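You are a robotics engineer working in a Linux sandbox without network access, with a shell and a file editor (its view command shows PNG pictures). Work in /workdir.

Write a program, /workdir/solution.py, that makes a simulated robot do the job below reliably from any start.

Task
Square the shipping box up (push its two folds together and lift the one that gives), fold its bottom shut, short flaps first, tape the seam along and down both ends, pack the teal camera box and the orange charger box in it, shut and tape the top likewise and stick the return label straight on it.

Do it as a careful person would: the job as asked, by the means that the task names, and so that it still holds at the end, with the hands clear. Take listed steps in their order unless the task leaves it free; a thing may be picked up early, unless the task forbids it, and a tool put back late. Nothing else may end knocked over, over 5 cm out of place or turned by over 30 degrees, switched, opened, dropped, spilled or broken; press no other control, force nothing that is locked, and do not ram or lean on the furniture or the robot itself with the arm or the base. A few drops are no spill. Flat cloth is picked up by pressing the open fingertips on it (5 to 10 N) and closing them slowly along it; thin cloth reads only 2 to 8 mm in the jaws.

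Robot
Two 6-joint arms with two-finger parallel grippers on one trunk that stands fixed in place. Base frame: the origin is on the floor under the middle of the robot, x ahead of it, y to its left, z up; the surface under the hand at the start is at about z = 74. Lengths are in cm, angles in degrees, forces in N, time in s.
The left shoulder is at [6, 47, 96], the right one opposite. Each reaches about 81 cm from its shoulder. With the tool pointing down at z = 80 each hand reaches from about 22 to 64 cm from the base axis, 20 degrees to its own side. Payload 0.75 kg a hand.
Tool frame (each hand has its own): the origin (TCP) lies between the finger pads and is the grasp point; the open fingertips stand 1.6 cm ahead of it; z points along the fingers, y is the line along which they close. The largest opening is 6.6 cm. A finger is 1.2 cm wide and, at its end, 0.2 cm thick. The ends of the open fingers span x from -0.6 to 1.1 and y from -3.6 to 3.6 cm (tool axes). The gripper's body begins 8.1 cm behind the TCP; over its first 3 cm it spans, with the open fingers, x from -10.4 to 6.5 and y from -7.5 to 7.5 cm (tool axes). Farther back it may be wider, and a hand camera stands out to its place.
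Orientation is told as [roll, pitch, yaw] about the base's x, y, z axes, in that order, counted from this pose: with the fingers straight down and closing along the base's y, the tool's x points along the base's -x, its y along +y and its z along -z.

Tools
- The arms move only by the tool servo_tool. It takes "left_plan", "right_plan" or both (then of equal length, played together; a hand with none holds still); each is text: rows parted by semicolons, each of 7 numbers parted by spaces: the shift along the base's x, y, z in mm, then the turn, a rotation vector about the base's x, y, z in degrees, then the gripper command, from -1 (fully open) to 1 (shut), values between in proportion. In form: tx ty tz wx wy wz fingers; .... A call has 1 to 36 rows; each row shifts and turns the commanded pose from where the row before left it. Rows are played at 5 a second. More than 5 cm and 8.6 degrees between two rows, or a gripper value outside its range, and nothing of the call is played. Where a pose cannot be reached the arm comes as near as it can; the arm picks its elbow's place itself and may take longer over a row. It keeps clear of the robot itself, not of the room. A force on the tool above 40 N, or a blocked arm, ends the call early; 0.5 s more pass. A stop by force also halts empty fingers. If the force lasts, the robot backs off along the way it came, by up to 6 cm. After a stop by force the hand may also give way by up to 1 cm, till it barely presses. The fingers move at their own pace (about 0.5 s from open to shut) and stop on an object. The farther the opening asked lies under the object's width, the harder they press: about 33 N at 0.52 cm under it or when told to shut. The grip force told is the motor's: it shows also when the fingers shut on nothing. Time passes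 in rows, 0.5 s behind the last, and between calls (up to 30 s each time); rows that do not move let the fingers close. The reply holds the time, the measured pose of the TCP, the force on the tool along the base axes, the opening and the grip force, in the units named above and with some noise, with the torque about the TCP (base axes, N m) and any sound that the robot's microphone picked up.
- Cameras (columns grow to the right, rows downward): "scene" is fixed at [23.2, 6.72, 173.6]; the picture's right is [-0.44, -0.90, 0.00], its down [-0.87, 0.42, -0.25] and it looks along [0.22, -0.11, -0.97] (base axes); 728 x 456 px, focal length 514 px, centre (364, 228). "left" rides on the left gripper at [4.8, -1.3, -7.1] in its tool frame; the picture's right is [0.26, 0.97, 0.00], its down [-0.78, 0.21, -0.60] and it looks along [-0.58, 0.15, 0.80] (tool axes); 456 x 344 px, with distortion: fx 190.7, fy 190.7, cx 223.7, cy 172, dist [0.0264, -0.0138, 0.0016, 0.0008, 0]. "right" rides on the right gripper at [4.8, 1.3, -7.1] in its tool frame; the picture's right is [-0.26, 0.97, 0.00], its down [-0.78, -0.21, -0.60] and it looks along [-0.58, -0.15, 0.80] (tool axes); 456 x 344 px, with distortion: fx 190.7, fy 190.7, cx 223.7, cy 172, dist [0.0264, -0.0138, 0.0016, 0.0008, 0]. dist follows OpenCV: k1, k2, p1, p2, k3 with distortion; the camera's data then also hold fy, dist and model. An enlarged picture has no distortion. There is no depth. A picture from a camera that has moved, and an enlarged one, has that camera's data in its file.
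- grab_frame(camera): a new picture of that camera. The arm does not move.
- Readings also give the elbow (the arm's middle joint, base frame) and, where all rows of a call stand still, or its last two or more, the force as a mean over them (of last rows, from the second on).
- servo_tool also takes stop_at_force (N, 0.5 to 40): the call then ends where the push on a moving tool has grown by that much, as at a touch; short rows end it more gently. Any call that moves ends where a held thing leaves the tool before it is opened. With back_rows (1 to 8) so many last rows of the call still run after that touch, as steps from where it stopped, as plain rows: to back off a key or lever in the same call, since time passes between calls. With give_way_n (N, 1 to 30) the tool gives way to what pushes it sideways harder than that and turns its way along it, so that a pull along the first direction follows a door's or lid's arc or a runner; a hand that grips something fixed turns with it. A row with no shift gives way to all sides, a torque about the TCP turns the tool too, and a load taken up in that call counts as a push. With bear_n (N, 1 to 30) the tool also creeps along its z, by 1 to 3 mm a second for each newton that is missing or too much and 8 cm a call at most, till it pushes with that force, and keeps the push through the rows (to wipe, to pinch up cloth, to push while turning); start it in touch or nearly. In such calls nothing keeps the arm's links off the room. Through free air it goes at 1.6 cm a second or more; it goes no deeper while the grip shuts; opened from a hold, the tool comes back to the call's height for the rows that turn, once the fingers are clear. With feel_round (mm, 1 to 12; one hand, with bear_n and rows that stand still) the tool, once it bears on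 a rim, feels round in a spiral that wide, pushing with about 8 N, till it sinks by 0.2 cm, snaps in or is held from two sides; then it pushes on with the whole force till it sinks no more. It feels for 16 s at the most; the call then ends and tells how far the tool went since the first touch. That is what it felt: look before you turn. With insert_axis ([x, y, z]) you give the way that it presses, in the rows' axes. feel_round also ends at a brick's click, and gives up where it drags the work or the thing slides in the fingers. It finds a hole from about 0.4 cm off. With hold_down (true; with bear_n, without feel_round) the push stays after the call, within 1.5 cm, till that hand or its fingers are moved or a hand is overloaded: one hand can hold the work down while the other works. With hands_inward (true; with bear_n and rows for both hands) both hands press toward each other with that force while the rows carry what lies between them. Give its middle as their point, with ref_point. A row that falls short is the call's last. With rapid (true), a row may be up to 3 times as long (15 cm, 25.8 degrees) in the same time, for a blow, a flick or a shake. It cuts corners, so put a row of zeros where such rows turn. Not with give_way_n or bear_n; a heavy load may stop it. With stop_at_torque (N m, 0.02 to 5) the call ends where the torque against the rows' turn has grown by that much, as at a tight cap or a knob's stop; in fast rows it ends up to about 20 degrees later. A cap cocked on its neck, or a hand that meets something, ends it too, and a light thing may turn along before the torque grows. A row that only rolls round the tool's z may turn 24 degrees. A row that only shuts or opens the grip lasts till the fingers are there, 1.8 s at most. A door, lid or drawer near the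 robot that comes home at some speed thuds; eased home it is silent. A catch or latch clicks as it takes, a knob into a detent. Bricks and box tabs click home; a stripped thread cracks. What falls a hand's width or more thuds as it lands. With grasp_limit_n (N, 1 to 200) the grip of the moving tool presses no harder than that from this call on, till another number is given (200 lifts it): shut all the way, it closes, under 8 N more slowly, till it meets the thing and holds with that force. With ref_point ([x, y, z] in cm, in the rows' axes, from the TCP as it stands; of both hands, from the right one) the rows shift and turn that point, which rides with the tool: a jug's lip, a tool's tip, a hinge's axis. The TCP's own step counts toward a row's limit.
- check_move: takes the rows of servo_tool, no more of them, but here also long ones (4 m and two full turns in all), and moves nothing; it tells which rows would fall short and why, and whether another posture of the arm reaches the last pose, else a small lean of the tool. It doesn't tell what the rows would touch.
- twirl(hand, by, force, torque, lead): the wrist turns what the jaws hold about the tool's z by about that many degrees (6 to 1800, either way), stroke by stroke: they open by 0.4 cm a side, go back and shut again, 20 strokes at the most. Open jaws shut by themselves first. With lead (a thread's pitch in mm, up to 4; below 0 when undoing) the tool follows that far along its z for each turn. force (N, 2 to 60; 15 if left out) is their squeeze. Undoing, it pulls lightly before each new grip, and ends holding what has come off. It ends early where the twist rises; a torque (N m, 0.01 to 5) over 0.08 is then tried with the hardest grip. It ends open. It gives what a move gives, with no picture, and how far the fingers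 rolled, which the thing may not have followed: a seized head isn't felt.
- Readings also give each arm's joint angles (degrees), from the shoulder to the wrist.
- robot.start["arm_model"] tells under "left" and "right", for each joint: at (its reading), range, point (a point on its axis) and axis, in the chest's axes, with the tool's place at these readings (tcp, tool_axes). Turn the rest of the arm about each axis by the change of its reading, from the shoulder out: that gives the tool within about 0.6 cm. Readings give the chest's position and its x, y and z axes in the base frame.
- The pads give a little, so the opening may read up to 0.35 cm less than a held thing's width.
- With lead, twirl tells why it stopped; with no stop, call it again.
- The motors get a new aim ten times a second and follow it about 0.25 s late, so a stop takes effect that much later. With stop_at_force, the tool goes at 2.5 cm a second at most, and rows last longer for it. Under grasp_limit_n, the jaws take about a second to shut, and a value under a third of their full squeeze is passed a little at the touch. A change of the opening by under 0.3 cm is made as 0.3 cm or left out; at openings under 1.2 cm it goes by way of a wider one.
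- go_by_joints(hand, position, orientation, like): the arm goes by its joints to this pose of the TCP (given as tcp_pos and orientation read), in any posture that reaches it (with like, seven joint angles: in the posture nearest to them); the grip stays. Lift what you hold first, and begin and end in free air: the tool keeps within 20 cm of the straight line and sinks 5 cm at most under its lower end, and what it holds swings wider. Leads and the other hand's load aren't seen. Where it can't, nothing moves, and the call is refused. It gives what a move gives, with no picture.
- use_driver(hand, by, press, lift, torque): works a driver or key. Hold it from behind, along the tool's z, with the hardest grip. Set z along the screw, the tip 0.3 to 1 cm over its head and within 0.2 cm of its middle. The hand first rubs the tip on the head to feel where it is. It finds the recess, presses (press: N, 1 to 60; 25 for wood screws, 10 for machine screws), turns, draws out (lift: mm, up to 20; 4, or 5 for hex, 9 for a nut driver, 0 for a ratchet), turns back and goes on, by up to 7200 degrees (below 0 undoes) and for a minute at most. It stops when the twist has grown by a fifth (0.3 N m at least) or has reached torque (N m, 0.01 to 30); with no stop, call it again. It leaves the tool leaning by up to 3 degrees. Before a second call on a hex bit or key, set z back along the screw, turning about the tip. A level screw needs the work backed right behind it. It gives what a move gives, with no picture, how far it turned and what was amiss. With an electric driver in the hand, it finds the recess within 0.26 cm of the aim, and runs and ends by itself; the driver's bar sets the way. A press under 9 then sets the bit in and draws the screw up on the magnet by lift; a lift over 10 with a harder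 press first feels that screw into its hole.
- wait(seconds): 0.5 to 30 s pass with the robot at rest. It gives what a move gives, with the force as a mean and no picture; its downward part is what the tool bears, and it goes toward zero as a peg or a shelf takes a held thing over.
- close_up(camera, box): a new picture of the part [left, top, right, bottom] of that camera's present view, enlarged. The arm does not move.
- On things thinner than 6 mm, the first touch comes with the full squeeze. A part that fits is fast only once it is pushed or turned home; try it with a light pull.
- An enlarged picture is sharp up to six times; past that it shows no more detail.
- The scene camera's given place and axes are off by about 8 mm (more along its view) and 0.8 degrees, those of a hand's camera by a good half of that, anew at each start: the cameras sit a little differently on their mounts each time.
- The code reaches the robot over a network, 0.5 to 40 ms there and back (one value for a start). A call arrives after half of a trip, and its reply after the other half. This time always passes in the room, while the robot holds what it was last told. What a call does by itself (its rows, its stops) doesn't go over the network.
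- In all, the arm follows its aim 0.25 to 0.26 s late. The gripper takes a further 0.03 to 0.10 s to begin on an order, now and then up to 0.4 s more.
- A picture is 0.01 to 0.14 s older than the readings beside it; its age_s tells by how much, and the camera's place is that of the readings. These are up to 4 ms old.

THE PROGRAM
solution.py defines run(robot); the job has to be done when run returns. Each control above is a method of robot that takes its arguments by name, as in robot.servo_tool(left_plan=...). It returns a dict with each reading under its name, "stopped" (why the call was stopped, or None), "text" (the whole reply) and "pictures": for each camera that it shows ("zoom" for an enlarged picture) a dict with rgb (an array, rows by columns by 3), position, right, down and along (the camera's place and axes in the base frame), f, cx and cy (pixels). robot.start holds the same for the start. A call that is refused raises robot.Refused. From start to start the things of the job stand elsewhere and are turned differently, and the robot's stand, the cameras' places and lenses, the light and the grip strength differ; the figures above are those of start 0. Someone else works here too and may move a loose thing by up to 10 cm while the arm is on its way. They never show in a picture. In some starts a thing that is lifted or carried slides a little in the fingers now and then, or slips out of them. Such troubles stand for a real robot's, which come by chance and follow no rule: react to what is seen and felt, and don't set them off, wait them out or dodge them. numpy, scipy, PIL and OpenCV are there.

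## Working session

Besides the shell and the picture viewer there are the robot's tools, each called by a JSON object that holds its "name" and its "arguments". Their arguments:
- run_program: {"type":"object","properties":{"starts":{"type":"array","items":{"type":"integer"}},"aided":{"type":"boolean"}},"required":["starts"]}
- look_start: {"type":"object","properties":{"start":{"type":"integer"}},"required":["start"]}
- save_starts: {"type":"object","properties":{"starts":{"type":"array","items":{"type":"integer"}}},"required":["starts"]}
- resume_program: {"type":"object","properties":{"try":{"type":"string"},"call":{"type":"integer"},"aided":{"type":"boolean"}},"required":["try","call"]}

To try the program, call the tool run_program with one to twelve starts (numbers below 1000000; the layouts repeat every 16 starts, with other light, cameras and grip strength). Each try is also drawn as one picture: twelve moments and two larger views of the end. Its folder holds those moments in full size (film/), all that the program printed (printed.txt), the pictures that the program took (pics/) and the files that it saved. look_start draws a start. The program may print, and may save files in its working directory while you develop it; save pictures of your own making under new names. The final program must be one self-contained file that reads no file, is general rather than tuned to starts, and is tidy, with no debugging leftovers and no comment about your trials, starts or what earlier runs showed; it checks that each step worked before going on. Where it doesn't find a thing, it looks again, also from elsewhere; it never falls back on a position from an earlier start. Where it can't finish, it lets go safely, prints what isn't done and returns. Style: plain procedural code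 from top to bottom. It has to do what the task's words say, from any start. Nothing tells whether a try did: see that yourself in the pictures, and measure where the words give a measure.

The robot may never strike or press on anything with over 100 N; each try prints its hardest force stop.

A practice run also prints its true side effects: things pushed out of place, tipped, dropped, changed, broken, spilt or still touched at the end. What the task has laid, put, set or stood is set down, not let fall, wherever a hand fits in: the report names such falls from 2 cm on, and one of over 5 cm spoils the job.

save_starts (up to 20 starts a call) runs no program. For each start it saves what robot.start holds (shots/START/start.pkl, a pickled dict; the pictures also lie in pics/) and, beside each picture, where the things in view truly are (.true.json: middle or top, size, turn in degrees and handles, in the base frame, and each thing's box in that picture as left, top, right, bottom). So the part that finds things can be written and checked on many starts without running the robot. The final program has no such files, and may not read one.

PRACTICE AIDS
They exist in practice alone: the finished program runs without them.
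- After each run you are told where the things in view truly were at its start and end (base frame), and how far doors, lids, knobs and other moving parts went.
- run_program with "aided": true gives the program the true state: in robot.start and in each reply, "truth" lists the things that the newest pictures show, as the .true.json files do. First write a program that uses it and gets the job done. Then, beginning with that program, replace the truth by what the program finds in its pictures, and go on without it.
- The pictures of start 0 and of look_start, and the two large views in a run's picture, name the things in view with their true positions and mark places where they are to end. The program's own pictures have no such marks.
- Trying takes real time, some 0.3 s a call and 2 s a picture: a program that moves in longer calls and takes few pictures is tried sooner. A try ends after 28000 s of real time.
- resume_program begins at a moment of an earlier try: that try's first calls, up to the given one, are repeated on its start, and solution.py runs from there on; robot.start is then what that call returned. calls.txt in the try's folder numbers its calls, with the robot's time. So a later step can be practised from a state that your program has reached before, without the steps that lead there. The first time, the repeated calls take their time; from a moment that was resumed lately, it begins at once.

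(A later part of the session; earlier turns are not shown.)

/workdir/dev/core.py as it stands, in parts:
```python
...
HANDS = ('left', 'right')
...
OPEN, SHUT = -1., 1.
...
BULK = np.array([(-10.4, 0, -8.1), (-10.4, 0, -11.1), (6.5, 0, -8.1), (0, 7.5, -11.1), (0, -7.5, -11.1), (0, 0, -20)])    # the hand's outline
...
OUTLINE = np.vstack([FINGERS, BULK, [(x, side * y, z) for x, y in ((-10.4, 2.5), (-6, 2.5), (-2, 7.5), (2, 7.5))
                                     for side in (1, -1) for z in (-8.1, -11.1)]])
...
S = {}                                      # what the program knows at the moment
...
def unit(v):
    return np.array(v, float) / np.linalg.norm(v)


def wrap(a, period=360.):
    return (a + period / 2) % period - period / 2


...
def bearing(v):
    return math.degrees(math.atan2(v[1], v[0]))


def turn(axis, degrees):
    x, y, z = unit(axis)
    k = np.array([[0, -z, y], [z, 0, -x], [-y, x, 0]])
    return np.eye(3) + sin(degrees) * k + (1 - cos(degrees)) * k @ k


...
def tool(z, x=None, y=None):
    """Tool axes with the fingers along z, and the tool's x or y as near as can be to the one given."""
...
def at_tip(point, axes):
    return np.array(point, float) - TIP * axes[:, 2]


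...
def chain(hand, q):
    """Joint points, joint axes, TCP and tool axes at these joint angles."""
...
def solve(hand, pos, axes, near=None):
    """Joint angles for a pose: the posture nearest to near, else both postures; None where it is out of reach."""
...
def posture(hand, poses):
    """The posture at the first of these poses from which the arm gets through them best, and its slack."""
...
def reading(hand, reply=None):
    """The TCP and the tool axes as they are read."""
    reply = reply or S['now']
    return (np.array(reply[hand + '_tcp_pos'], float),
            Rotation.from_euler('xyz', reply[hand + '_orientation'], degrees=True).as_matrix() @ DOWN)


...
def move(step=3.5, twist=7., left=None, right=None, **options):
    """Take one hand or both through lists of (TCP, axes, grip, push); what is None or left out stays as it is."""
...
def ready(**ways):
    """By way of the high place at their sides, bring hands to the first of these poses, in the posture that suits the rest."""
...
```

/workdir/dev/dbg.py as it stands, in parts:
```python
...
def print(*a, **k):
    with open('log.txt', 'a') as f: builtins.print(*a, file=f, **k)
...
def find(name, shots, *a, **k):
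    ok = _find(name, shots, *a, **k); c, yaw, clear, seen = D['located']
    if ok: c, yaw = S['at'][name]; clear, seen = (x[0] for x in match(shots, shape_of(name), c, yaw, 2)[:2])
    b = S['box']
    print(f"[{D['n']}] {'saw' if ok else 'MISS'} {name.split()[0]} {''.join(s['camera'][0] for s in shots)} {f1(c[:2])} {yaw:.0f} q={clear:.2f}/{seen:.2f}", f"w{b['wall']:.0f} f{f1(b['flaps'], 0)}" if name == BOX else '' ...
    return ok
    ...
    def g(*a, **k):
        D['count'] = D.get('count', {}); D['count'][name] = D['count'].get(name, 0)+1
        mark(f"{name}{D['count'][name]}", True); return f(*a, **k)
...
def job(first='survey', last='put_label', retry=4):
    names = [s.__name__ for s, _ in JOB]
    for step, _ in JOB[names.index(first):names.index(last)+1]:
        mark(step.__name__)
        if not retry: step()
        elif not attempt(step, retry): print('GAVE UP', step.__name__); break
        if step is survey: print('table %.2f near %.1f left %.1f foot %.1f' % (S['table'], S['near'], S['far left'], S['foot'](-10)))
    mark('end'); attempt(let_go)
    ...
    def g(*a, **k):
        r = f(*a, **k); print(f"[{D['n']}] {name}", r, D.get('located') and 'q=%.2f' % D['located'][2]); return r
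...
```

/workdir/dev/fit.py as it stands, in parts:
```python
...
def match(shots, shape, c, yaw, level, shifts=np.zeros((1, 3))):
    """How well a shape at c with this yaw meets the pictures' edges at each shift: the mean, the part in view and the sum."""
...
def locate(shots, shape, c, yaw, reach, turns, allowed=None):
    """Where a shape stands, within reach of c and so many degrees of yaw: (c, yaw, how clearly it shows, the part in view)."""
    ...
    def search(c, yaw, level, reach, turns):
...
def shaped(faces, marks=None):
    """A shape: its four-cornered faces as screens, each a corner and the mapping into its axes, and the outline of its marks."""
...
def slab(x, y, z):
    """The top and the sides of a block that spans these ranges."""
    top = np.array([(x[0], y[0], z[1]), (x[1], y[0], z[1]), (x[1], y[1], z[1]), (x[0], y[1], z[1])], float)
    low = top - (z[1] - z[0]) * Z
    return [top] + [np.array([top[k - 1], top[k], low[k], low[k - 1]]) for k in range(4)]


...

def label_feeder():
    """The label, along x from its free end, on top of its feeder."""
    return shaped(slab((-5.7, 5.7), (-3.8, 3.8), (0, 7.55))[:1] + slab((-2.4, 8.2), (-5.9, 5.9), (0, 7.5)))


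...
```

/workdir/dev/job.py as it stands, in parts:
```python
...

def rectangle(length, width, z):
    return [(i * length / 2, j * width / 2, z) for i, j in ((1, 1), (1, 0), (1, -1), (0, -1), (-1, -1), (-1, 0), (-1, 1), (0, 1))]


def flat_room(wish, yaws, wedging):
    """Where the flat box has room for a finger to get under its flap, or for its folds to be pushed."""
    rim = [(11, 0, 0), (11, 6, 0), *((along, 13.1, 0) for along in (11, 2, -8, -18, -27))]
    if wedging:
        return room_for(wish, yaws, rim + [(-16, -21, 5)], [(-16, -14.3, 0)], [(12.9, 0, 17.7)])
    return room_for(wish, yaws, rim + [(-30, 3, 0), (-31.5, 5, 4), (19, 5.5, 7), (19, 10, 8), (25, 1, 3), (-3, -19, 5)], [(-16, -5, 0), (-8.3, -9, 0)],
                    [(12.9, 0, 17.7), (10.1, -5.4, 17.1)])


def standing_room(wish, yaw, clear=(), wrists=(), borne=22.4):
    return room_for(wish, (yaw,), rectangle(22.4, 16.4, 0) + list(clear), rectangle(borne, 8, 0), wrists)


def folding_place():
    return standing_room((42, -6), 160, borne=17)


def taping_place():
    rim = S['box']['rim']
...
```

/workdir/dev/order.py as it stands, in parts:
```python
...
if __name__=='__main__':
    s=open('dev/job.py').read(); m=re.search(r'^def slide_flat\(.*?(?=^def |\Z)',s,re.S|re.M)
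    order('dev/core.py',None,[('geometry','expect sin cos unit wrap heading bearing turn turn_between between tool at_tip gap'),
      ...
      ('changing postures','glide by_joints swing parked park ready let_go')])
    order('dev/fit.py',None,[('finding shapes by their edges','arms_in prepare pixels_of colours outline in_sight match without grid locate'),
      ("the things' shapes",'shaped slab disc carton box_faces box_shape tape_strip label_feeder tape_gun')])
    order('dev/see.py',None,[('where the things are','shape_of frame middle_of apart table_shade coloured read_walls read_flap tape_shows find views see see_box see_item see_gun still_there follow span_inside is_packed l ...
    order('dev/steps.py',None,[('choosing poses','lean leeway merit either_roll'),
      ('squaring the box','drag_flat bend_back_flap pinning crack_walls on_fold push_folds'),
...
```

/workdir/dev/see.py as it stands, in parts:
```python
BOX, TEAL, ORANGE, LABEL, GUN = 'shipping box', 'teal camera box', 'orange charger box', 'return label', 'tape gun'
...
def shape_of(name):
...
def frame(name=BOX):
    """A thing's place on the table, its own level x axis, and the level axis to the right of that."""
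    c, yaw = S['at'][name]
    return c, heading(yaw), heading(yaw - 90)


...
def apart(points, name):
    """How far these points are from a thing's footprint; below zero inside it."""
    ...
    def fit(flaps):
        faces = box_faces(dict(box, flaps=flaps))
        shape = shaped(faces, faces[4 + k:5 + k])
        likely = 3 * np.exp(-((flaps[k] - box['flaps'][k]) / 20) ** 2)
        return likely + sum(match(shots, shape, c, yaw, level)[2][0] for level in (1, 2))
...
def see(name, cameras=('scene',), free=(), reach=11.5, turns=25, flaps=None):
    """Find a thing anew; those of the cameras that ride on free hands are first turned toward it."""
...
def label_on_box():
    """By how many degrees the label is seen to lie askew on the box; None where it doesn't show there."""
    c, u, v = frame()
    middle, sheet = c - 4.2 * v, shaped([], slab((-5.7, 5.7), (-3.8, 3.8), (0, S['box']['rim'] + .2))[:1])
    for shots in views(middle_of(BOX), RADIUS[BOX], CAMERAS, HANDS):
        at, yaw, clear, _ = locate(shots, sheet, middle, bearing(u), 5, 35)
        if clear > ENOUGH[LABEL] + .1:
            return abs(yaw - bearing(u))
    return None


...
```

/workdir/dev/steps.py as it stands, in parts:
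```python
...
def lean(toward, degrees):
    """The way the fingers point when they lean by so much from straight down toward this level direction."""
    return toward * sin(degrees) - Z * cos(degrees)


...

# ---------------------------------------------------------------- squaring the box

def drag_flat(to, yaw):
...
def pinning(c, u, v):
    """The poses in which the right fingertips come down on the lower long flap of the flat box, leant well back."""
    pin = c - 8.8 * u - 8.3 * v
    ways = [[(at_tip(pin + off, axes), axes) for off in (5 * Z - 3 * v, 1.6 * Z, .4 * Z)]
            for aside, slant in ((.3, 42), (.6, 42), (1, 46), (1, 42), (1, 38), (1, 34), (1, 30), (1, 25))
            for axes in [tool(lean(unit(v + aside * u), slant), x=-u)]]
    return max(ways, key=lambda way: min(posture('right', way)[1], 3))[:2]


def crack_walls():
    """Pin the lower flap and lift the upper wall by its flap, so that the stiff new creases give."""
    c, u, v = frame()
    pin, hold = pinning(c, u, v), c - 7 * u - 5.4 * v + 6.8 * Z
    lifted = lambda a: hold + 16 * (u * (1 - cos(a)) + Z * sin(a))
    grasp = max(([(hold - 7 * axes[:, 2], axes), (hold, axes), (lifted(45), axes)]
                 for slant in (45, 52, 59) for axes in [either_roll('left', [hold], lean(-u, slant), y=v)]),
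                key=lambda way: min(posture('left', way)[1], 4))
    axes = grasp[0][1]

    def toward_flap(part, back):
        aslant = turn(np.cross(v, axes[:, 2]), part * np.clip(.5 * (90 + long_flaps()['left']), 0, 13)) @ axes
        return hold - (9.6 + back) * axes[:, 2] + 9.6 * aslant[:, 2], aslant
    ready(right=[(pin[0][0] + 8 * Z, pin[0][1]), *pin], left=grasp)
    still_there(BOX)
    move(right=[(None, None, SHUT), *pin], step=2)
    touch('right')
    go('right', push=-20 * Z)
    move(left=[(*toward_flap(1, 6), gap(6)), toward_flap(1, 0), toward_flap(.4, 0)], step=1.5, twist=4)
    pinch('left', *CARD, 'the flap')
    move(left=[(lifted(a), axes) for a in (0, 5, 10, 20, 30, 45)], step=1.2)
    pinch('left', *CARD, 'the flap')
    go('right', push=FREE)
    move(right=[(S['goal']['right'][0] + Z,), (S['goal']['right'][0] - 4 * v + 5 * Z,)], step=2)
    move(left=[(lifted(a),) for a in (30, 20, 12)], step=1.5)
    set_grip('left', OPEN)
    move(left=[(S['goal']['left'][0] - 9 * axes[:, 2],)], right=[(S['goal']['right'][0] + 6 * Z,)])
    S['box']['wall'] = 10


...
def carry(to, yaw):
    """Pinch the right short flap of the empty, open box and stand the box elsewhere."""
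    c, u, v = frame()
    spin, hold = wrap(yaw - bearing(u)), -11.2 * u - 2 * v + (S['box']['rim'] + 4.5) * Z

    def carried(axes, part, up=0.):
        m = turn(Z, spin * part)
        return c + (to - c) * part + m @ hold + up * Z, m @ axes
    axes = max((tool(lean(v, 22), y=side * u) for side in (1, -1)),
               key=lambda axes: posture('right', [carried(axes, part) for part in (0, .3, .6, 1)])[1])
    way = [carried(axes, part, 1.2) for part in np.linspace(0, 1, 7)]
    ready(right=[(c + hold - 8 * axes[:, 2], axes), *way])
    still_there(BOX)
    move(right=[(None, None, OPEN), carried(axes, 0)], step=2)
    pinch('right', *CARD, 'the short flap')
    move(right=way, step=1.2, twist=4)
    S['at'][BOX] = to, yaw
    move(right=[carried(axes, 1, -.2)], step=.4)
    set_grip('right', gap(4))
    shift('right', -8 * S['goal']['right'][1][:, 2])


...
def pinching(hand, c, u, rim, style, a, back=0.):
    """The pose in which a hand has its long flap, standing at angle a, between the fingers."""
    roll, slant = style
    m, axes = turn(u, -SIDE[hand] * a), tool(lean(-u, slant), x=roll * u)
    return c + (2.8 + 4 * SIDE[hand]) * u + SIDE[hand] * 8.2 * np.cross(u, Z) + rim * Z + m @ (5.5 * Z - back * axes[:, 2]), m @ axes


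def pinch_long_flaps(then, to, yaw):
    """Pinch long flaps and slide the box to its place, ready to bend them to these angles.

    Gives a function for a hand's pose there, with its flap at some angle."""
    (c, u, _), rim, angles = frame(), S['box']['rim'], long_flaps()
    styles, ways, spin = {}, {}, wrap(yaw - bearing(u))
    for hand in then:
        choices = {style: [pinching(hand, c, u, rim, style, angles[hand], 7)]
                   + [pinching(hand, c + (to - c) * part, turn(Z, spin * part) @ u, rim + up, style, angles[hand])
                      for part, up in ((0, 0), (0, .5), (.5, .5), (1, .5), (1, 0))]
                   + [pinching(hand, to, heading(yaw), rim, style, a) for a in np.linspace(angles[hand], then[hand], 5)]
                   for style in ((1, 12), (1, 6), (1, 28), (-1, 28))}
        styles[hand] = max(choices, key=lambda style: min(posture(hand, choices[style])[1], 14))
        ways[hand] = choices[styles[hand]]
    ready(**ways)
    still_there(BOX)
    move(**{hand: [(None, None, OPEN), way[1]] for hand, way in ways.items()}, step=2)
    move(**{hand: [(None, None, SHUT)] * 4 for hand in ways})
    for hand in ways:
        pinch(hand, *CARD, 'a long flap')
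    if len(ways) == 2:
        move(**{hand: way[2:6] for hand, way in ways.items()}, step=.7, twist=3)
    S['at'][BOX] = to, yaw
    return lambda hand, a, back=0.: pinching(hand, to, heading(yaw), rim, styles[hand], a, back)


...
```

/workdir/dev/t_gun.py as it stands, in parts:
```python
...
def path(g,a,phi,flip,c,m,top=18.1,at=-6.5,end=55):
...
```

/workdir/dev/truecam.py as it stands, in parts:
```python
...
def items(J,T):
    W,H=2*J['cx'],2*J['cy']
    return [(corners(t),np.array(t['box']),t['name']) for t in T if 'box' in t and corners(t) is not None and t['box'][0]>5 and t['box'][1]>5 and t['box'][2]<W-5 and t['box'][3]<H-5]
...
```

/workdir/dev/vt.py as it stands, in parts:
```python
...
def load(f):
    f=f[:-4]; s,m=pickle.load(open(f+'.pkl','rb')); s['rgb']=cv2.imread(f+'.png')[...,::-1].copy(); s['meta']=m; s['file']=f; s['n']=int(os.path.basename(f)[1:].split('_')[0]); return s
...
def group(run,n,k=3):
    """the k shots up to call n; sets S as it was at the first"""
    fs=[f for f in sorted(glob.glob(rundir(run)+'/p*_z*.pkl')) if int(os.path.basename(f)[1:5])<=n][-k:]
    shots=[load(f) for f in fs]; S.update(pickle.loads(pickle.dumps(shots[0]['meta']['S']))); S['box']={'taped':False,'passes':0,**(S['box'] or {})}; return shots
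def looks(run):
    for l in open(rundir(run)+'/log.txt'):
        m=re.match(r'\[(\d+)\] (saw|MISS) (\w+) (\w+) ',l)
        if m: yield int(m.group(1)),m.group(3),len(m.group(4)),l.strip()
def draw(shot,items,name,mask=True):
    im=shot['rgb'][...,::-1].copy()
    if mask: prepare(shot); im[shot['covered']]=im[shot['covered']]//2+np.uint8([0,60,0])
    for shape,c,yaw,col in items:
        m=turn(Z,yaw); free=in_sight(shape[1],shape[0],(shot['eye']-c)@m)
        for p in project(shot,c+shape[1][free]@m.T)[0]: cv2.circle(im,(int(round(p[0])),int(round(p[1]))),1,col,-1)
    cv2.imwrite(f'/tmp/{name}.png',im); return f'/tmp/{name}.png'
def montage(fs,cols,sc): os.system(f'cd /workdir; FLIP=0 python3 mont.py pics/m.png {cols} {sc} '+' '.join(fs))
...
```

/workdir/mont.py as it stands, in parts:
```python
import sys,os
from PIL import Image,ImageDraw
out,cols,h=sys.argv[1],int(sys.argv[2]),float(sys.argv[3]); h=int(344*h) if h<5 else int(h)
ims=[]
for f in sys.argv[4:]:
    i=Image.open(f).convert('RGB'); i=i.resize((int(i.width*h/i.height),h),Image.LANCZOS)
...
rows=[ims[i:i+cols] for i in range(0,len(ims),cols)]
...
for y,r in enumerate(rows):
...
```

```bash
cd /workdir && cut -c1-200 runs/122_start24/log.txt | sed -n 1,80p | grep -v "^  room" | sed 's/ | T c=/ T /' | cut -c1-150; cat > /tmp/a.py <<'E'
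exec(open('/workdir/dev/vt.py').read())
shots=group('122_start24',840,2)
print(S['at'][LABEL]); c0,y0=S['at'][LABEL]
print(find(LABEL,shots,11.5,25),S['at'][LABEL])
fs=[draw(s,[(shape_of(LABEL),*S['at'][LABEL],(0,0,255))],'a%d'%i,False) for i,s in enumerate(shots)]
montage(fs,2,.9)
for f in sorted(glob.glob('/workdir/runs/122_start24/p*_zs.pkl')):
    m=pickle.load(open(f,'rb'))[1]; T=m['all'] or {}
    r=(T.get('return label',{}).get('centre'),T.get('return label',{}).get('yaw'),T.get('label feeder',{}).get('centre'),T.get('label feeder',{}).get('yaw'))
    if r!=globals().get('last'): print(f[-12:],m['tag'],r)
    last=r
E
python3 /tmp/a.py
```

```text
MARK survey 0 t=0
[66] saw shipping slsr 40.4 -21.7 89 q=0.29/0.56 w3 f0 0 0 0 T 41.5 -21.5 74.2 yaw=-90 tilt=0 wK=178 wL=2
[66] saw return slsr 53.0 7.0 -1 q=0.39/0.99  | T 53.9 7.5 81.5 yaw=-90.0 tilt=0
[66] saw teal slsr 38.7 7.2 -90 q=0.37/0.88  | T 39.5 7.5 76.1 yaw=-90.0 tilt=0
[66] saw orange slsr 30.9 2.1 71 q=0.39/0.71  | T 31.6 2.5 75.7 yaw=-109.0 tilt=0
table 73.65 near 22.1 left 36.5 foot 62.8
MARK make_room 66 t=124
[70] saw teal sl 38.7 7.2 -90 q=0.39/1.00  | T 39.5 7.5 76.1 yaw=-90.0 tilt=0
[76] still teal d=0.9 -2.9 q=0.29/0.92
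Trouble: the teal camera box has been moved
[84] saw shipping slr 40.4 -21.7 89 q=0.33/0.95 w3 f0 0 0 0 T 41.5 -21.5 74.2 yaw=-90 tilt=0 wK=178 wL=2
[88] saw teal sl 40.3 0.2 -90 q=0.42/1.00  | T 41.1 0.6 76.1 yaw=-91.0 tilt=0
[111] saw teal sl 36.6 28.4 90 q=0.43/1.00  | T 37.1 28.6 76.1 yaw=-90.0 tilt=0
[115] saw orange sl 30.9 2.3 71 q=0.44/1.00  | T 31.6 2.5 75.7 yaw=-109.0 tilt=0
[140] saw orange sl 45.0 28.0 90 q=0.40/1.00  | T 45.6 28.4 75.7 yaw=-89.0 tilt=0
[145] saw shipping slr 40.4 -21.7 89 q=0.34/0.95 w3 f0 0 0 0 T 41.5 -21.5 74.2 yaw=-90 tilt=0 wK=178 wL=2
MARK loosen_creases 145 t=251
[181] saw shipping slr 36.9 -5.2 109 q=0.33/0.94 w3 f0 0 -3 0 T 37.9 -4.9 74.2 yaw=-70 tilt=0 wK=178
[212] saw shipping sr 37.1 -5.2 109 q=0.33/0.80 w3 f0 0 -6 0 T 38.0 -4.9 74.2 yaw=-70 tilt=0 wK=178 wL=2
[241] saw shipping slr 37.8 -5.0 112 q=0.31/0.98 w3 f0 0 -87 0 T 38.7 -4.7 74.2 yaw=-67 tilt=0 bK=-86 bR=1 wK=178
MARK square_up 241 t=387
[275] saw shipping slr 39.6 -11.4 98 q=0.32/0.93 w3 f0 0 -87 0 T 40.6 -11.2 74.2 yaw=-81 tilt=0 bK=-85 bR=1 wK=178
[296] >> right hand out of reach, approached as far as the arm can: row 4 (row 4: the arm would meet the robot's body; short by 0.5 cm and 0.0 degrees
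[308] saw shipping slr 39.6 -11.6 99 q=0.29/0.93 w12 f0 0 -87 0 T 40.5 -11.4 74.2 yaw=-81 tilt=0 bK=-86 bR=1 wK=169 wL=11
[336] saw shipping slr 40.7 -15.1 95 q=0.30/0.94 w34 f0 0 -87 0 T 41.5 -14.7 74.2 yaw=-85 tilt=0 bF=1 bK=-85 bR=1 wK=147 wL=33
[371] saw shipping slr 40.4 -15.6 93 q=0.31/0.97 w78 f0 0 -84 0 T 41.2 -15.4 74.2 yaw=-87 tilt=0 bF=1 bK=-82 tK=-1 tL=1 wK=103 wL=77 wR=77
MARK stand_box 371 t=622
[376] >> right hand out of reach, approached as far as the arm can: row 9 (row 9: joint 6 at its end (1 is at the shoulder); short by 1.0 cm and 0.0 d
[388] saw shipping slr 37.0 -5.5 78 q=0.41/0.90 w84 f0 0 -81 0 T 29.8 -2.5 87.1 yaw=-102 tilt=90 bF=1 bK=-82 tF=2 tK=-1 tL=1 wK=97 wL=83 wR=83
[405] saw shipping slr 42.2 -7.1 163 q=0.42/0.92 w86 f3 0 -81 0 T 40.2 -14.5 87.1 yaw=-17 tilt=90 bF=1 bK=-82 tF=1 tL=1 wK=93 wL=87 wR=87
MARK fold_bottom_short_flaps 405 t=683
[426] saw shipping slr 42.2 -6.1 159 q=0.39/0.92 w90 f0 12 -81 15 T 40.1 -13.5 87.1 yaw=-20 tilt=90 bF=1 bK=-82 bL=13 bR=14 tL=1 wK=90 wL=90 wR=90
[447] saw shipping slr 41.8 -5.8 159 q=0.40/0.93 w90 f0 81 -81 96 T 39.6 -13.3 87.1 yaw=-20 tilt=90 bF=1 bK=-82 bL=84 bR=93 tF=0 tL=1 wK=92 wL=88
Trouble: a short flap has sprung up
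[451] saw shipping slr 41.8 -5.8 159 q=0.40/0.94 w90 f0 84 -81 96 T 39.6 -13.3 87.1 yaw=-20 tilt=90 bF=1 bK=-82 bL=84 bR=93 tF=0 tL=1 wK=92 wL=88
[470] saw shipping slr 41.7 -6.0 159 q=0.40/0.94 w90 f0 87 -81 96 T 39.5 -13.4 87.1 yaw=-19 tilt=90 bF=1 bK=-82 bL=88 bR=93 tF=1 tL=1 wK=92 wL=88 wR=8
MARK seal_bottom 470 t=850
[504] saw shipping s 41.7 -11.8 176 q=0.34/0.67 w90 f90 90 90 90 T 41.9 -19.6 87.1 yaw=-5 tilt=90 bF=90 bK=87 bL=91 bR=93 tF=6 tK=3 tL=1 wK=88 wL=92 w
[506] saw shipping s 41.7 -11.7 175 q=0.32/0.61 w90 f90 90 90 90 T 41.9 -19.5 87.1 yaw=-5 tilt=90 bF=90 bK=84 bL=91 bR=93 tF=4 tK=4 tL=1 wK=88 wL=92 w
[513] saw shipping sr 41.3 -11.5 174 q=0.36/0.77 w92 f81 90 90 90 T 41.9 -19.4 87.1 yaw=-5 tilt=90 bF=90 bK=84 bL=91 bR=93 tF=4 tK=4 tL=1 wK=88 wL=92 
[519] saw tape sr 43.1 -60.5 6 q=0.29/0.72  | T 44.5 -60.5 76.9 yaw=10.0 tilt=0
[524] still tape d=0.1 -0.6 q=0.36/0.73
[568] >> heard: snap @ tape/use_gun/tape_seam:1910
[569] tape 1 rrrrrrrrrrrrrrrrS grip 33
[578] saw tape sr 44.1 -59.9 6 q=0.39/0.78  | T 45.3 -59.4 76.9 yaw=7.0 tilt=0
[586] saw shipping slr 41.5 -11.6 174 q=0.42/0.90 w92 f90 90 90 90 T 41.8 -19.5 87.1 yaw=-5 tilt=90 bF=90 bK=90 bL=90 bR=93 tF=2 tL=1 wK=88 wL=92 wR=9
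MARK turn_upright 586 t=1109
[612] saw shipping slr 37.4 -7.8 176 q=0.37/0.99 w90 f0 0 0 0 T 37.5 -15.9 79.2 yaw=177 tilt=90 bF=90 tF=1 tK=1 tL=1 wL=92 wR=92
MARK open_top 612 t=1169
[634] saw shipping slr 34.8 1.1 181 q=0.41/0.97 w88 f-27 0 -30 0 T 35.4 -6.7 79.2 yaw=-179 tilt=90 tF=-27 tK=-28 tL=1 wK=88 wR=92
MARK pack_teal 634 t=1221
[637] span_inside None q=0.41
[641] saw teal sl 36.6 28.4 90 q=0.39/1.00  | T 37.1 28.6 76.1 yaw=-90.0 tilt=0
[668] saw shipping slr 35.0 1.2 181 q=0.37/0.99 w88 f-27 0 -30 0 T 35.6 -6.8 79.2 yaw=-178 tilt=90 tF=-27 tK=-28 tL=1 wK=88 wR=92
[671] span_inside (np.float64(3.46), np.float64(8.0)) q=0.37
MARK pack_orange 671 t=1270
[674] span_inside (np.float64(3.0), np.float64(8.0)) q=0.37
[677] span_inside None q=0.37
[681] saw orange sl 45.0 28.1 90 q=0.41/1.00  | T 45.6 28.4 75.7 yaw=-89.0 tilt=0
[708] saw shipping slr 35.0 1.2 181 q=0.36/0.99 w88 f-27 0 -30 0 T 35.7 -6.8 79.2 yaw=-178 tilt=90 tF=-27 tK=-28 tL=1 wK=88 wR=92
[711] span_inside (np.float64(-3.0), np.float64(1.5)) q=0.36
MARK seal_top 711 t=1319
[729] saw shipping slr 43.8 -11.3 174 q=0.37/0.97 w88 f-27 0 -30 0 T 43.5 -19.1 79.2 yaw=174 tilt=90 bF=90 bR=90 tF=-28 tK=-28 tL=1 wL=92 wR=92
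[760] saw shipping s 43.6 -11.3 174 q=0.35/0.63 w88 f90 90 90 90 T 43.4 -19.0 79.2 yaw=175 tilt=90 bF=90 bK=90 bL=90 tF=90 tK=84 tL=90 tR=90 wK=88 wL=
[767] saw shipping sr 43.6 -11.3 175 q=0.39/0.82 w88 f81 90 90 90 T 43.4 -19.0 79.2 yaw=175 tilt=90 bF=90 bK=90 bL=90 tF=90 tK=85 tL=90 tR=90 wK=88 wL
[771] saw tape sr 44.1 -59.9 6 q=0.39/0.77  | T 45.3 -59.4 76.9 yaw=7.0 tilt=0
[818] >> heard: snap @ tape/use_gun/tape_seam:1910
[819] tape 1 rrrrrrrrrrrrrrrrrS grip 32
[828] saw tape sr 43.6 -59.9 8 q=0.39/0.80  | T 44.8 -59.4 76.9 yaw=8.0 tilt=0
[836] saw shipping slr 43.5 -11.1 174 q=0.41/0.98 w88 f90 90 90 90 T 43.4 -19.0 79.2 yaw=175 tilt=90 bF=90 tF=90 tK=90 tL=90 tR=90 wL=92 wR=92
(array([53.3 ,  7.15, 73.65]), np.float64(-1.1343475138683048))
True (array([54.01,  6.44, 73.65]), np.float64(4.930290791728422))
p0002_zs.pkl calibrate/look:579 ([53.9, 7.5, 81.5], -90.0, None, None)
p0037_zs.pkl calibrate/look:584 ([53.9, 7.5, 81.5], -90.0, [56.5, 7.5, 77.7], -90.0)
p0632_zs.pkl see_box/see/views:968 ([54.2, 9.1, 81.5], -112.0, [56.5, 7.5, 77.7], -90.0)
p0646_zs.pkl pack_item/pack/move_item:1941 ([54.2, 9.1, 81.5], -112.0, [56.5, 7.6, 77.7], -91.0)
p0727_zs.pkl see_box/see/views:968 ([54.9, 8.2, 81.5], -105.0, [57.3, 7.0, 77.7], -83.0)
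p0857_zs.pkl stick_label/label_waits/views:1757 ([45.6, -13.6, 94.0], -109.0, [57.3, 7.0, 77.7], -83.0)
p0875_zs.pkl see_box/see/views:968 ([44.7, -13.5, 84.5], -120.0, [57.3, 7.0, 77.7], -83.0)
```

View /workdir/pics/m.png

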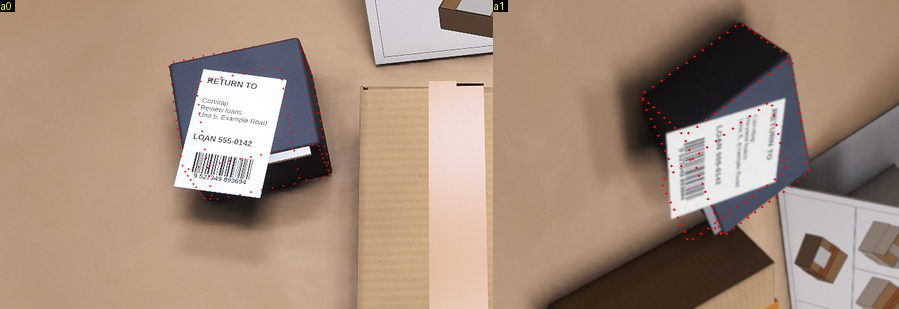

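```bash
cd /workdir && cat > /tmp/a.py <<'E'
exec(open('/workdir/dev/vt.py').read())
rows=[]
for d in sorted(sum((glob.glob(f'/workdir/runs/{k}_*') for k in range(108,123)),[])):
    if not os.path.exists(d+'/data.jsonl'): continue
    for l in open(d+'/data.jsonl'):
        if "robot's body" not in l: continue
        j=json.loads(l); t=j['r']['text']
        for hand in HANDS:
            m=re.search(hand+r" hand out of reach.*?robot's body; short by ([\d.]+)",t)
            if m and 'touch' not in j['by']:
                pos,axes=reading(hand,j['r']); P=pos+BULK@axes.T
                x,_,z=P.T; g=np.max([x - 18, z - 87.5, (x + .65 * z - 72.6) / 1.2], axis=0)
                print(os.path.basename(d)[:11],j['n'],j['by'][:22],hand[0],m.group(1),'tcp',pos.round(1),'z',axes[:,2].round(2),'x',axes[:,0].round(2),'g',g.round(1),'wrist',P[-1].round(1))
E
python3 /tmp/a.py | cut -c1-230 | tail -40
```

```text
112_start3 220 stand_up:1100 r 0.4 tcp [22.2 -6.5 84.9] z [ 0.81 -0.39 -0.44] x [-0.31  0.35 -0.88] g [10.1 11.4 -4.4  3.5  1.1  6.2] wrist [ 6.   1.4 93.7]
114_start11 176 let_go:373 r 1.0 tcp [ 30.2 -22.8  79.5] z [ 0.77  0.14 -0.63] x [ 0.19 -0.98  0.02] g [ 4.1  2.7  7.3 -0.9 11.5  4.6] wrist [ 14.9 -25.5  92.1]
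114_start4 144 let_go:373 r 1.1 tcp [ 31.3 -24.7  82. ] z [ 0.79  0.   -0.61] x [-0.01 -1.   -0.02] g [ 7.6  6.6  7.2 -0.  13.4  6.7] wrist [ 15.5 -24.8  94.2]
114_start8 167 crack_walls/bend_back_ r 1.6 tcp [ 28.6 -29.1  81. ] z [ 0.54  0.22 -0.81] x [ 0.3  -0.95 -0.07] g [ 5.   5.   8.5 -0.1 14.4  9.7] wrist [ 17.9 -33.6  97.2]
114_start8 221 crack_walls/bend_back_ r 0.5 tcp [ 28.8 -29.7  81.4] z [ 0.59  0.24 -0.77] x [ 0.29 -0.95 -0.07] g [ 4.9  4.7  8.4 -0.5 14.1  9.4] wrist [ 17.  -34.4  96.9]
114_start9 209 crack_walls/bend_back_ r 0.7 tcp [ 28.3 -27.1  80.8] z [ 0.51  0.06 -0.86] x [ 0.2  -0.98  0.05] g [ 5.2  5.4  8.5  0.1 14.7 10.5] wrist [ 18.2 -28.4  98. ]
114_start9 266 crack_walls/bend_back_ r 0.5 tcp [ 28.5 -26.8  80.7] z [ 0.51  0.05 -0.86] x [ 0.18 -0.98  0.05] g [ 5.5  5.6  8.4  0.1 14.7 10.4] wrist [ 18.3 -27.8  97.9]
115_start24 200 crack_walls/bend_back_ r 1.1 tcp [ 29.1 -29.6  81.8] z [ 0.64  0.25 -0.73] x [ 0.29 -0.95 -0.07] g [ 4.8  4.4  8.3 -0.7 13.8  8.9] wrist [ 16.4 -34.6  96.4]
115_start24 256 crack_walls/bend_back_ r 1.0 tcp [ 28.8 -29.4  81.6] z [ 0.6   0.23 -0.77] x [ 0.28 -0.96 -0.07] g [ 4.9  4.6  8.3 -0.6 14.   9.4] wrist [ 16.8 -34.   96.9]
115_start25 177 crack_walls:1074 r 0.9 tcp [ 28.4 -18.7  79.1] z [ 0.46  0.2  -0.87] x [ 0.27 -0.96 -0.08] g [ 4.8  5.1  8.4 -0.3 14.3  8.9] wrist [ 19.2 -22.7  96.4]
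116_start24 201 crack_walls/bend_back_ r 1.1 tcp [ 29.1 -23.5  79. ] z [ 0.48  0.22 -0.85] x [ 0.3  -0.95 -0.07] g [ 4.8  5.   9.2 -0.1 14.5  8.5] wrist [ 19.5 -27.9  96. ]
116_start24 223 crack_walls:1100 r 0.7 tcp [ 27.3 -16.7  80.5] z [ 0.41  0.34 -0.85] x [ 0.35 -0.91 -0.19] g [ 4.9  5.3  8.3 -0.  14.5 10. ] wrist [ 19.2 -23.4  97.5]
116_start24 283 crack_walls:1100 r 0.5 tcp [ 27.  -15.1  80.8] z [ 0.4   0.33 -0.85] x [ 0.33 -0.92 -0.2 ] g [ 5.   5.4  7.9 -0.2 14.4 10.4] wrist [ 18.9 -21.8  97.9]
117_start2 178 let_go:374 r 0.5 tcp [ 30.4 -31.6  79.9] z [ 0.68  0.13 -0.72] x [ 0.18 -0.98 -0.01] g [ 5.1  4.6  8.  -0.5 13.4  6.8] wrist [ 16.7 -34.1  94.3]
119_start41 690 shut_top/fold_short_fl l 0.7 tcp [34.2 -6.4 83.1] z [ 0.69 -0.02 -0.73] x [ 0.72 -0.08  0.69] g [ 3.1  1.  17.9 10.4 11.6 10.1] wrist [20.4 -5.9 97.6]
120_start18 282 crack_walls:1188 r 0.8 tcp [ 29.9 -22.9  80.6] z [ 0.57  0.38 -0.73] x [ 0.25 -0.92 -0.29] g [ 6.9  6.6  9.  -0.2 14.6  7.6] wrist [ 18.5 -30.6  95.1]
122_start24 296 crack_walls:1205 r 0.5 tcp [ 28.6 -21.4  81.3] z [ 0.54  0.47 -0.7 ] x [ 0.32 -0.88 -0.34] g [ 6.   5.8  8.3 -0.8 14.   7.8] wrist [ 17.8 -30.8  95.3]
122_start25 249 crack_walls:1197 r 1.4 tcp [ 28.1 -20.   81.9] z [ 0.47  0.55 -0.69] x [ 0.44 -0.83 -0.35] g [ 5.3  5.8  9.1 -0.2 14.4  8.3] wrist [ 18.7 -31.   95.8]
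122_start25 283 crack_walls:1197 r 0.8 tcp [ 28.2 -20.1  81.5] z [ 0.46  0.55 -0.7 ] x [ 0.44 -0.82 -0.36] g [ 5.3  5.4  9.4 -0.3 14.4  7.9] wrist [ 19.  -31.1  95.4]
122_start25 317 crack_walls:1197 r 1.8 tcp [ 28.  -20.6  82.1] z [ 0.47  0.55 -0.69] x [ 0.44 -0.83 -0.35] g [ 5.3  5.9  9.1 -0.2 14.4  8.4] wrist [ 18.6 -31.5  95.9]
122_start25 351 crack_walls:1197 r 1.2 tcp [ 28.4 -20.2  81.5] z [ 0.47  0.54 -0.69] x [ 0.44 -0.83 -0.35] g [ 5.4  5.4  9.4 -0.2 14.5  7.9] wrist [ 18.9 -31.1  95.4]
122_start25 368 let_go:409 r 1.1 tcp [ 29.  -19.6  80.3] z [ 0.48  0.58 -0.66] x [ 0.45 -0.81 -0.39] g [ 5.1  5.  10.  -0.  14.   6.3] wrist [ 19.4 -31.2  93.5]
```

```bash
cd /workdir && cat dev/st.py; cat > /tmp/a.py <<'E'
exec(open('/workdir/dev/vt.py').read())
for f in ('steps','job'): exec(open(f'/workdir/dev/{f}.py').read())
for run in ('122_start25','122_start24'):
    s,d=pickle.load(open(f'/workdir/runs/{run}/state_crack_walls1.pkl','rb')); S.update(s)
    c,u,v=frame(); print(c,u,S['offset']['right'],S['near'],S['foot'](-10),S['at'][LABEL])
    pin = c - 8.8 * u - 8.3 * v
    for aside, slant in ((.3, 42), (.6, 42), (1, 46), (1, 42), (1, 38), (1, 34), (1, 30), (1, 25),(1.5,46),(1.5,42),(1.5,35),(2.2,46),(2.2,40),(4,45)):
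        axes=tool(lean(unit(v + aside * u), slant), x=-u)
        way=[(at_tip(pin + off, axes), axes) for off in (5 * Z - 3 * v, 1.6 * Z, .4 * Z)]
        q,sl=posture('right',way); gs=[]
        for pos,ax in way:
            q=solve('right',pos,ax,q); p,a=chain('right',q-S['offset']['right'])[2:]
            x,_,z=(p+BULK@a.T).T; gs.append(np.max([x - 18, z - 87.5, (x + .65 * z - 72.6) / 1.2], axis=0).min())
        P=way[-1][0]+OUTLINE@axes.T
        print(aside,slant,'slack %.1f'%sl,'g',np.round(gs,1),'q',q.round(0),'front',round(((P-c)@v)[P[:,2]<S['table']+9].max(),1),'low',round(P[40:,2].min()-S['table'],1))
E
python3 /tmp/a.py
```

```text
"""offline state loader"""
import sys,glob,pickle
for _f in ('core','vision','fit','see','steps','job'): exec(open(f'/workdir/dev/{_f}.py').read())
np.set_printoptions(precision=1,suppress=True,linewidth=200)
def state(run,tag):
    S.update(pickle.load(open(sorted(glob.glob(f'/workdir/runs/{run}*'))[0]+f'/state_{tag}.pkl','rb'))[0])
[ 40.61 -11.14  74.35] [-0.02  1.    0.  ] [-0.47 -0.43  0.34  3.56  0.13  3.75] 22.10000000000001 55.14869675373413 (array([50.  , 15.71, 74.35]), np.float64(-25.134347513868306))
0.3 42 slack -4.0 g [-1.9  0.8  0.8] q [ 60.  27. 140.  56. -33. -94.] front -5.5 low 2.4
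0.6 42 slack -0.5 g [-1.3  1.4  1.3] q [ 53.  26. 144.  27. -33. -73.] front -5.3 low 2.5
1 46 slack 3.4 g [-0.9  2.   2. ] q [ 45.  28. 146.  -1. -41. -55.] front -5.2 low 1.9
1 42 slack 4.7 g [-0.4  2.2  2.2] q [ 45.  26. 145.  -2. -33. -53.] front -5.1 low 2.8
1 38 slack 6.3 g [0.4 2.5 2.5] q [ 45.  24. 143.  -2. -25. -51.] front -5.0 low 3.7
1 34 slack 8.7 g [1.2 2.8 2.8] q [ 45.  23. 141.  -2. -17. -49.] front -4.9 low 4.5
1 30 slack 10.2 g [1.9 3.2 3.2] q [ 45.  22. 138.  -3. -10. -47.] front -4.6 low 5.3
1 25 slack 5.3 g [2.9 3.8 3.7] q [ 45.  21. 135. -21.  -1. -28.] front -4.1 low 6.3
1.5 46 slack 9.0 g [0.  3.  2.9] q [ 37.  28. 145. -23. -40. -40.] front -4.9 low 2.4
1.5 42 slack 10.0 g [0.7 3.1 3.1] q [ 38.  26. 144. -24. -33. -36.] front -4.6 low 3.3
1.5 35 slack 13.3 g [1.9 3.6 3.5] q [ 40.  23. 140. -31. -20. -24.] front -4.1 low 4.7
2.2 46 slack 14.2 g [1.1 3.8 3.8] q [ 32.  29. 143. -40. -39. -26.] front -3.7 low 3.0
2.2 40 slack 15.6 g [2.1 4.1 4.1] q [ 34.  26. 141. -45. -29. -16.] front -3.4 low 4.2
4 45 slack 21.1 g [2.8 5.  5. ] q [ 27.  29. 139. -61. -38.  -4.] front -2.4 low 2.9
[ 39.65 -11.41  73.65] [-0.15  0.99  0.  ] [-0.85  0.38  0.05  1.2   2.78 -5.36] 22.10000000000001 62.78011749129149 (array([53.3 ,  7.15, 73.65]), np.float64(-1.1343475138683048))
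0.3 42 slack 0.3 g [-1.4  1.5  1.5] q [ 55.  28. 143.  36. -35. -85.] front -5.5 low 2.4
0.6 42 slack 4.5 g [-0.6  2.2  2.2] q [ 47.  27. 146.   9. -35. -67.] front -5.3 low 2.5
1 46 slack 9.3 g [0.1 3.  3. ] q [ 37.  30. 147. -17. -43. -54.] front -5.2 low 1.9
1 42 slack 10.0 g [0.5 3.2 3.2] q [ 38.  28. 145. -18. -35. -50.] front -5.1 low 2.8
1 38 slack 11.1 g [1.1 3.3 3.4] q [ 39.  26. 143. -20. -27. -46.] front -5.0 low 3.7
1 34 slack 12.6 g [1.8 3.5 3.6] q [ 39.  24. 141. -23. -20. -40.] front -4.9 low 4.5
1 30 slack 16.3 g [2.3 3.8 3.8] q [ 40.  23. 139. -31. -13. -31.] front -4.6 low 5.3
1 25 slack 15.9 g [2.9 3.8 4. ] q [ 41.  22. 136. -64.  -6.   4.] front -4.1 low 6.3
1.5 46 slack 15.0 g [1.1 4.  4. ] q [ 30.  30. 144. -38. -41. -39.] front -4.9 low 2.4
1.5 42 slack 15.4 g [1.6 4.1 4.1] q [ 32.  28. 143. -40. -35. -33.] front -4.6 low 3.3
1.5 35 slack 17.8 g [2.6 4.3 4.3] q [ 34.  25. 140. -48. -23. -19.] front -4.1 low 4.7
2.2 46 slack 20.5 g [2.3 4.9 4.9] q [ 26.  31. 141. -55. -41. -24.] front -3.7 low 3.0
2.2 40 slack 20.7 g [3.1 5.  5. ] q [ 28.  28. 139. -60. -32. -13.] front -3.4 low 4.2
4 45 slack 27.6 g [4.1 6.1 6.1] q [ 23.  31. 136. -75. -40.  -2.] front -2.4 low 2.9
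```

```bash
cd /workdir && python3 - <<'E'
def rep(f,a,b,n=1):
    s=open(f).read(); assert s.count(a)>=1,(f,a); 
    if n==1: assert s.count(a)==1,(f,a,s.count(a))
    open(f,'w').write(s.replace(a,b))
f='dev/steps.py'
rep(f,'''for off in (5 * Z - 3 * v, 1.6 * Z, .4 * Z)]
            for aside, slant in ((.3, 42), (.6, 42), (1, 46), (1, 42), (1, 38), (1, 34), (1, 30), (1, 25))
''','''for off in (13 * Z - 2.5 * v, 5 * Z - 2.2 * v, 1.6 * Z, .4 * Z)]
            for aside, slant in ((.3, 42), (.6, 42), (1, 46), (1, 42), (1.5, 42), (1, 36), (1.5, 35), (2.2, 40), (1.5, 28))
''')
rep(f,"return max(ways, key=lambda way: min(posture('right', way)[1], 3))[:2]","return max(ways, key=lambda way: min(posture('right', way)[1], 4))[:3]")
rep(f,"ready(right=[(pin[0][0] + 8 * Z, pin[0][1]), *pin], left=grasp)","ready(right=pin, left=grasp)")
rep(f,"move(right=[(None, None, SHUT), *pin], step=2)","move(right=[(None, None, SHUT), *pin[1:]], step=2)")
# bowed way
rep(f,'''# ---------------------------------------------------------------- squaring the box
''','''def rectangle(length, width, z):
    """Points round the rim of a level rectangle."""
    return [(i * length / 4, j * width / 4, z) for i in range(-2, 3) for j in range(-2, 3) if 2 in (abs(i), abs(j))]


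def way_of_box(to, yaw):
    """A function for the standing box's place and own x axis at each part of its way there, bowed to pass the label's feeder."""
    c, u, _ = frame()
    spin, away = wrap(yaw - bearing(u)), unit((c + to) / 2 - S['at'][LABEL][0])

    def at(part, bow):
        return c + (to - c) * part + 4 * part * (1 - part) * bow * away, turn(Z, spin * part) @ u

    def room(bow):
        return min(apart(place + np.array(rectangle(22.4, 16.4, 0)) @ [along, np.cross(along, Z), Z], LABEL).min()
                   for place, along in (at(part, bow) for part in np.linspace(0, 1, 9)))
    bow = max(range(7), key=lambda bow: min(room(bow), 2) - .05 * bow)
    return lambda part: at(part, bow)


# ---------------------------------------------------------------- squaring the box
''')
rep('dev/job.py','''def rectangle(length, width, z):
    return [(i * length / 2, j * width / 2, z) for i, j in ((1, 1), (1, 0), (1, -1), (0, -1), (-1, -1), (-1, 0), (-1, 1), (0, 1))]


''','')
rep(f,'''    spin, hold = wrap(yaw - bearing(u)), -11.2 * u - 2 * v + (S['box']['rim'] + 4.5) * Z

    def carried(axes, part, up=0.):
        m = turn(Z, spin * part)
        return c + (to - c) * part + m @ hold + up * Z, m @ axes
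''','''    box_at, hold = way_of_box(to, yaw), -11.2 * u - 2 * v + (S['box']['rim'] + 4.5) * Z

    def carried(axes, part, up=0.):
        place, along = box_at(part)
        m = turn(Z, bearing(along) - bearing(u))
        return place + m @ hold + up * Z, m @ axes
''')
rep(f,'''    styles, ways, spin = {}, {}, wrap(yaw - bearing(u))
''','''    styles, ways, box_at = {}, {}, way_of_box(to, yaw)
''')
rep(f,'''                   + [pinching(hand, c + (to - c) * part, turn(Z, spin * part) @ u, rim + up, style, angles[hand])
                      for part, up in ((0, 0), (0, .5), (.5, .5), (1, .5), (1, 0))]
''','''                   + [pinching(hand, *box_at(part), rim + up, style, angles[hand])
                      for part, up in ((0, 0), *((k / 5, .5) for k in range(6)), (1, 0))]
''')
rep(f,'''    if len(ways) == 2:
        move(**{hand: way[2:6] for hand, way in ways.items()}, step=.7, twist=3)
''','''    move(**{hand: way[2:9] for hand, way in ways.items()}, step=.7, twist=3)
''')
rep('dev/fit.py','''def label_feeder():
    """The label, along x from its free end, on top of its feeder."""
    return shaped(slab((-5.7, 5.7), (-3.8, 3.8), (0, 7.55))[:1] + slab((-2.4, 8.2), (-5.9, 5.9), (0, 7.5)))
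''','''def label_sheet(height):
    return slab((-5.7, 5.7), (-3.8, 3.8), (0, height))[:1]


def label_feeder():
    """The label, along x from its free end, on top of its feeder."""
    return shaped(label_sheet(7.55) + slab((-2.4, 8.2), (-5.9, 5.9), (0, 7.5)))
''')
rep('dev/see.py',"shaped([], slab((-5.7, 5.7), (-3.8, 3.8), (0, S['box']['rim'] + .2))[:1])","shaped(label_sheet(S['box']['rim'] + .2))")
E
grep -n "pinch_long_flaps\|rectangle" dev/steps.py dev/job.py | cut -c1-150
cat > /tmp/b.py <<'E'
exec(open('/workdir/dev/vt.py').read())
for d in sorted(sum((glob.glob(f'/workdir/runs/{k}_*') for k in (119,120,121,122)),[])):
    run=os.path.basename(d)
    if not os.path.exists(d+'/log.txt'): continue
    for n,name,k,l in looks(run):
        if name=='return' and k==2:
            shots=group(run,n,k); find(LABEL,shots,11.5,25); c,yaw=S['at'][LABEL]
            q=match(shots,shape_of(LABEL),c,yaw,2)[0][0]
            a=locate(shots,shaped(label_sheet(7.55)),c,yaw,3,35)
            T=shots[-1]['meta']['all']['return label']
            print(run,'comb',c[:2],'%.1f q%.2f'%(yaw,q),'sheet d',(a[0]-c)[:2],'dyaw %.1f q%.2f'%(a[1]-yaw,a[2]),'| true yaw',T['yaw']+90,flush=True)
E
python3 /tmp/b.py
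```

```text
dev/steps.py:32:def rectangle(length, width, z):
dev/steps.py:33:    """Points round the rim of a level rectangle."""
dev/steps.py:46:        return min(apart(place + np.array(rectangle(22.4, 16.4, 0)) @ [along, np.cross(along, Z), Z], LABEL).min()
dev/steps.py:361:def pinch_long_flaps(then, to, yaw):
dev/steps.py:391:    at = pinch_long_flaps(far, to, yaw)
dev/steps.py:438:        at = pinch_long_flaps(most, to, yaw)
dev/job.py:32:    return room_for(wish, (yaw,), rectangle(22.4, 16.4, 0) + list(clear), rectangle(borne, 8, 0), wrists)
dev/job.py:58:            spots = places[:, None] + rectangle(width, length, 0)
dev/job.py:155:        turn_over(*room_for((38, -8), (178, 182), rectangle(22.4, 16.4, 0) + clear, rectangle(17, 8, 0), [(10.7, 8.2, 35.4)]))
119_start20 comb [58.85 17.09] 3.5 q0.47 sheet d [0. 0.] dyaw 0.0 q0.53 | true yaw 3.0
119_start23 comb [61.39 14.29] -17.2 q0.44 sheet d [-0.15  0.  ] dyaw 0.0 q0.48 | true yaw -18.0
119_start32 comb [54.41 18.  ] 0.0 q0.43 sheet d [-0.15  0.  ] dyaw 0.0 q0.44 | true yaw 0.0
119_start40 comb [53.3   7.54] -2.3 q0.49 sheet d [-0.15  0.  ] dyaw 0.0 q0.54 | true yaw -2.0
119_start41 comb [49.7  15.71] -25.1 q0.45 sheet d [-0.15  0.15] dyaw 0.0 q0.49 | true yaw -26.0
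119_start44 comb [61.31 21.3 ] 6.9 q0.37 sheet d [-0.15  0.  ] dyaw 0.0 q0.42 | true yaw 7.0
120_start18 comb [52.56 14.54] -24.0 q0.47 sheet d [0. 0.] dyaw 0.0 q0.51 | true yaw -24.0
120_start27 comb [58.61 12.74] 0.1 q0.48 sheet d [0. 0.] dyaw 0.0 q0.51 | true yaw 0.0
120_start30 comb [56.56 24.44] 1.1 q0.46 sheet d [-0.15  0.  ] dyaw 0.0 q0.50 | true yaw 1.0
120_start42 comb [58.   26.85] -20.6 q0.43 sheet d [0. 0.] dyaw 0.0 q0.44 | true yaw -20.0
121_start17 comb [64.85 12.56] 5.7 q0.47 sheet d [-0.15  0.  ] dyaw 0.0 q0.50 | true yaw 5.0
121_start21 comb [62.   22.09] 5.7 q0.48 sheet d [-0.15  0.  ] dyaw 0.0 q0.52 | true yaw 6.0
121_start29 comb [60.   15.24] 2.3 q0.46 sheet d [0. 0.] dyaw 0.0 q0.49 | true yaw 1.0
121_start7 comb [61.39 14.15] -17.2 q0.44 sheet d [-0.15  0.  ] dyaw 0.0 q0.49 | true yaw -18.0
122_start24 comb [54.01  6.44] 4.9 q0.28 sheet d [0.15 1.44] dyaw -19.9 q0.51 | true yaw -15.0
122_start28 comb [61.29 21.24] 6.9 q0.45 sheet d [-0.15  0.  ] dyaw 0.0 q0.50 | true yaw 7.0
122_start31 comb [52.29 19.44] 5.7 q0.49 sheet d [-0.09  0.  ] dyaw 0.0 q0.53 | true yaw 6.0
122_start36 comb [58.85 17.15] 3.5 q0.45 sheet d [0. 0.] dyaw 0.0 q0.53 | true yaw 3.0
122_start48 comb [54.14 17.94] 0.1 q0.44 sheet d [0. 0.] dyaw 0.0 q0.45 | true yaw 0.0
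```

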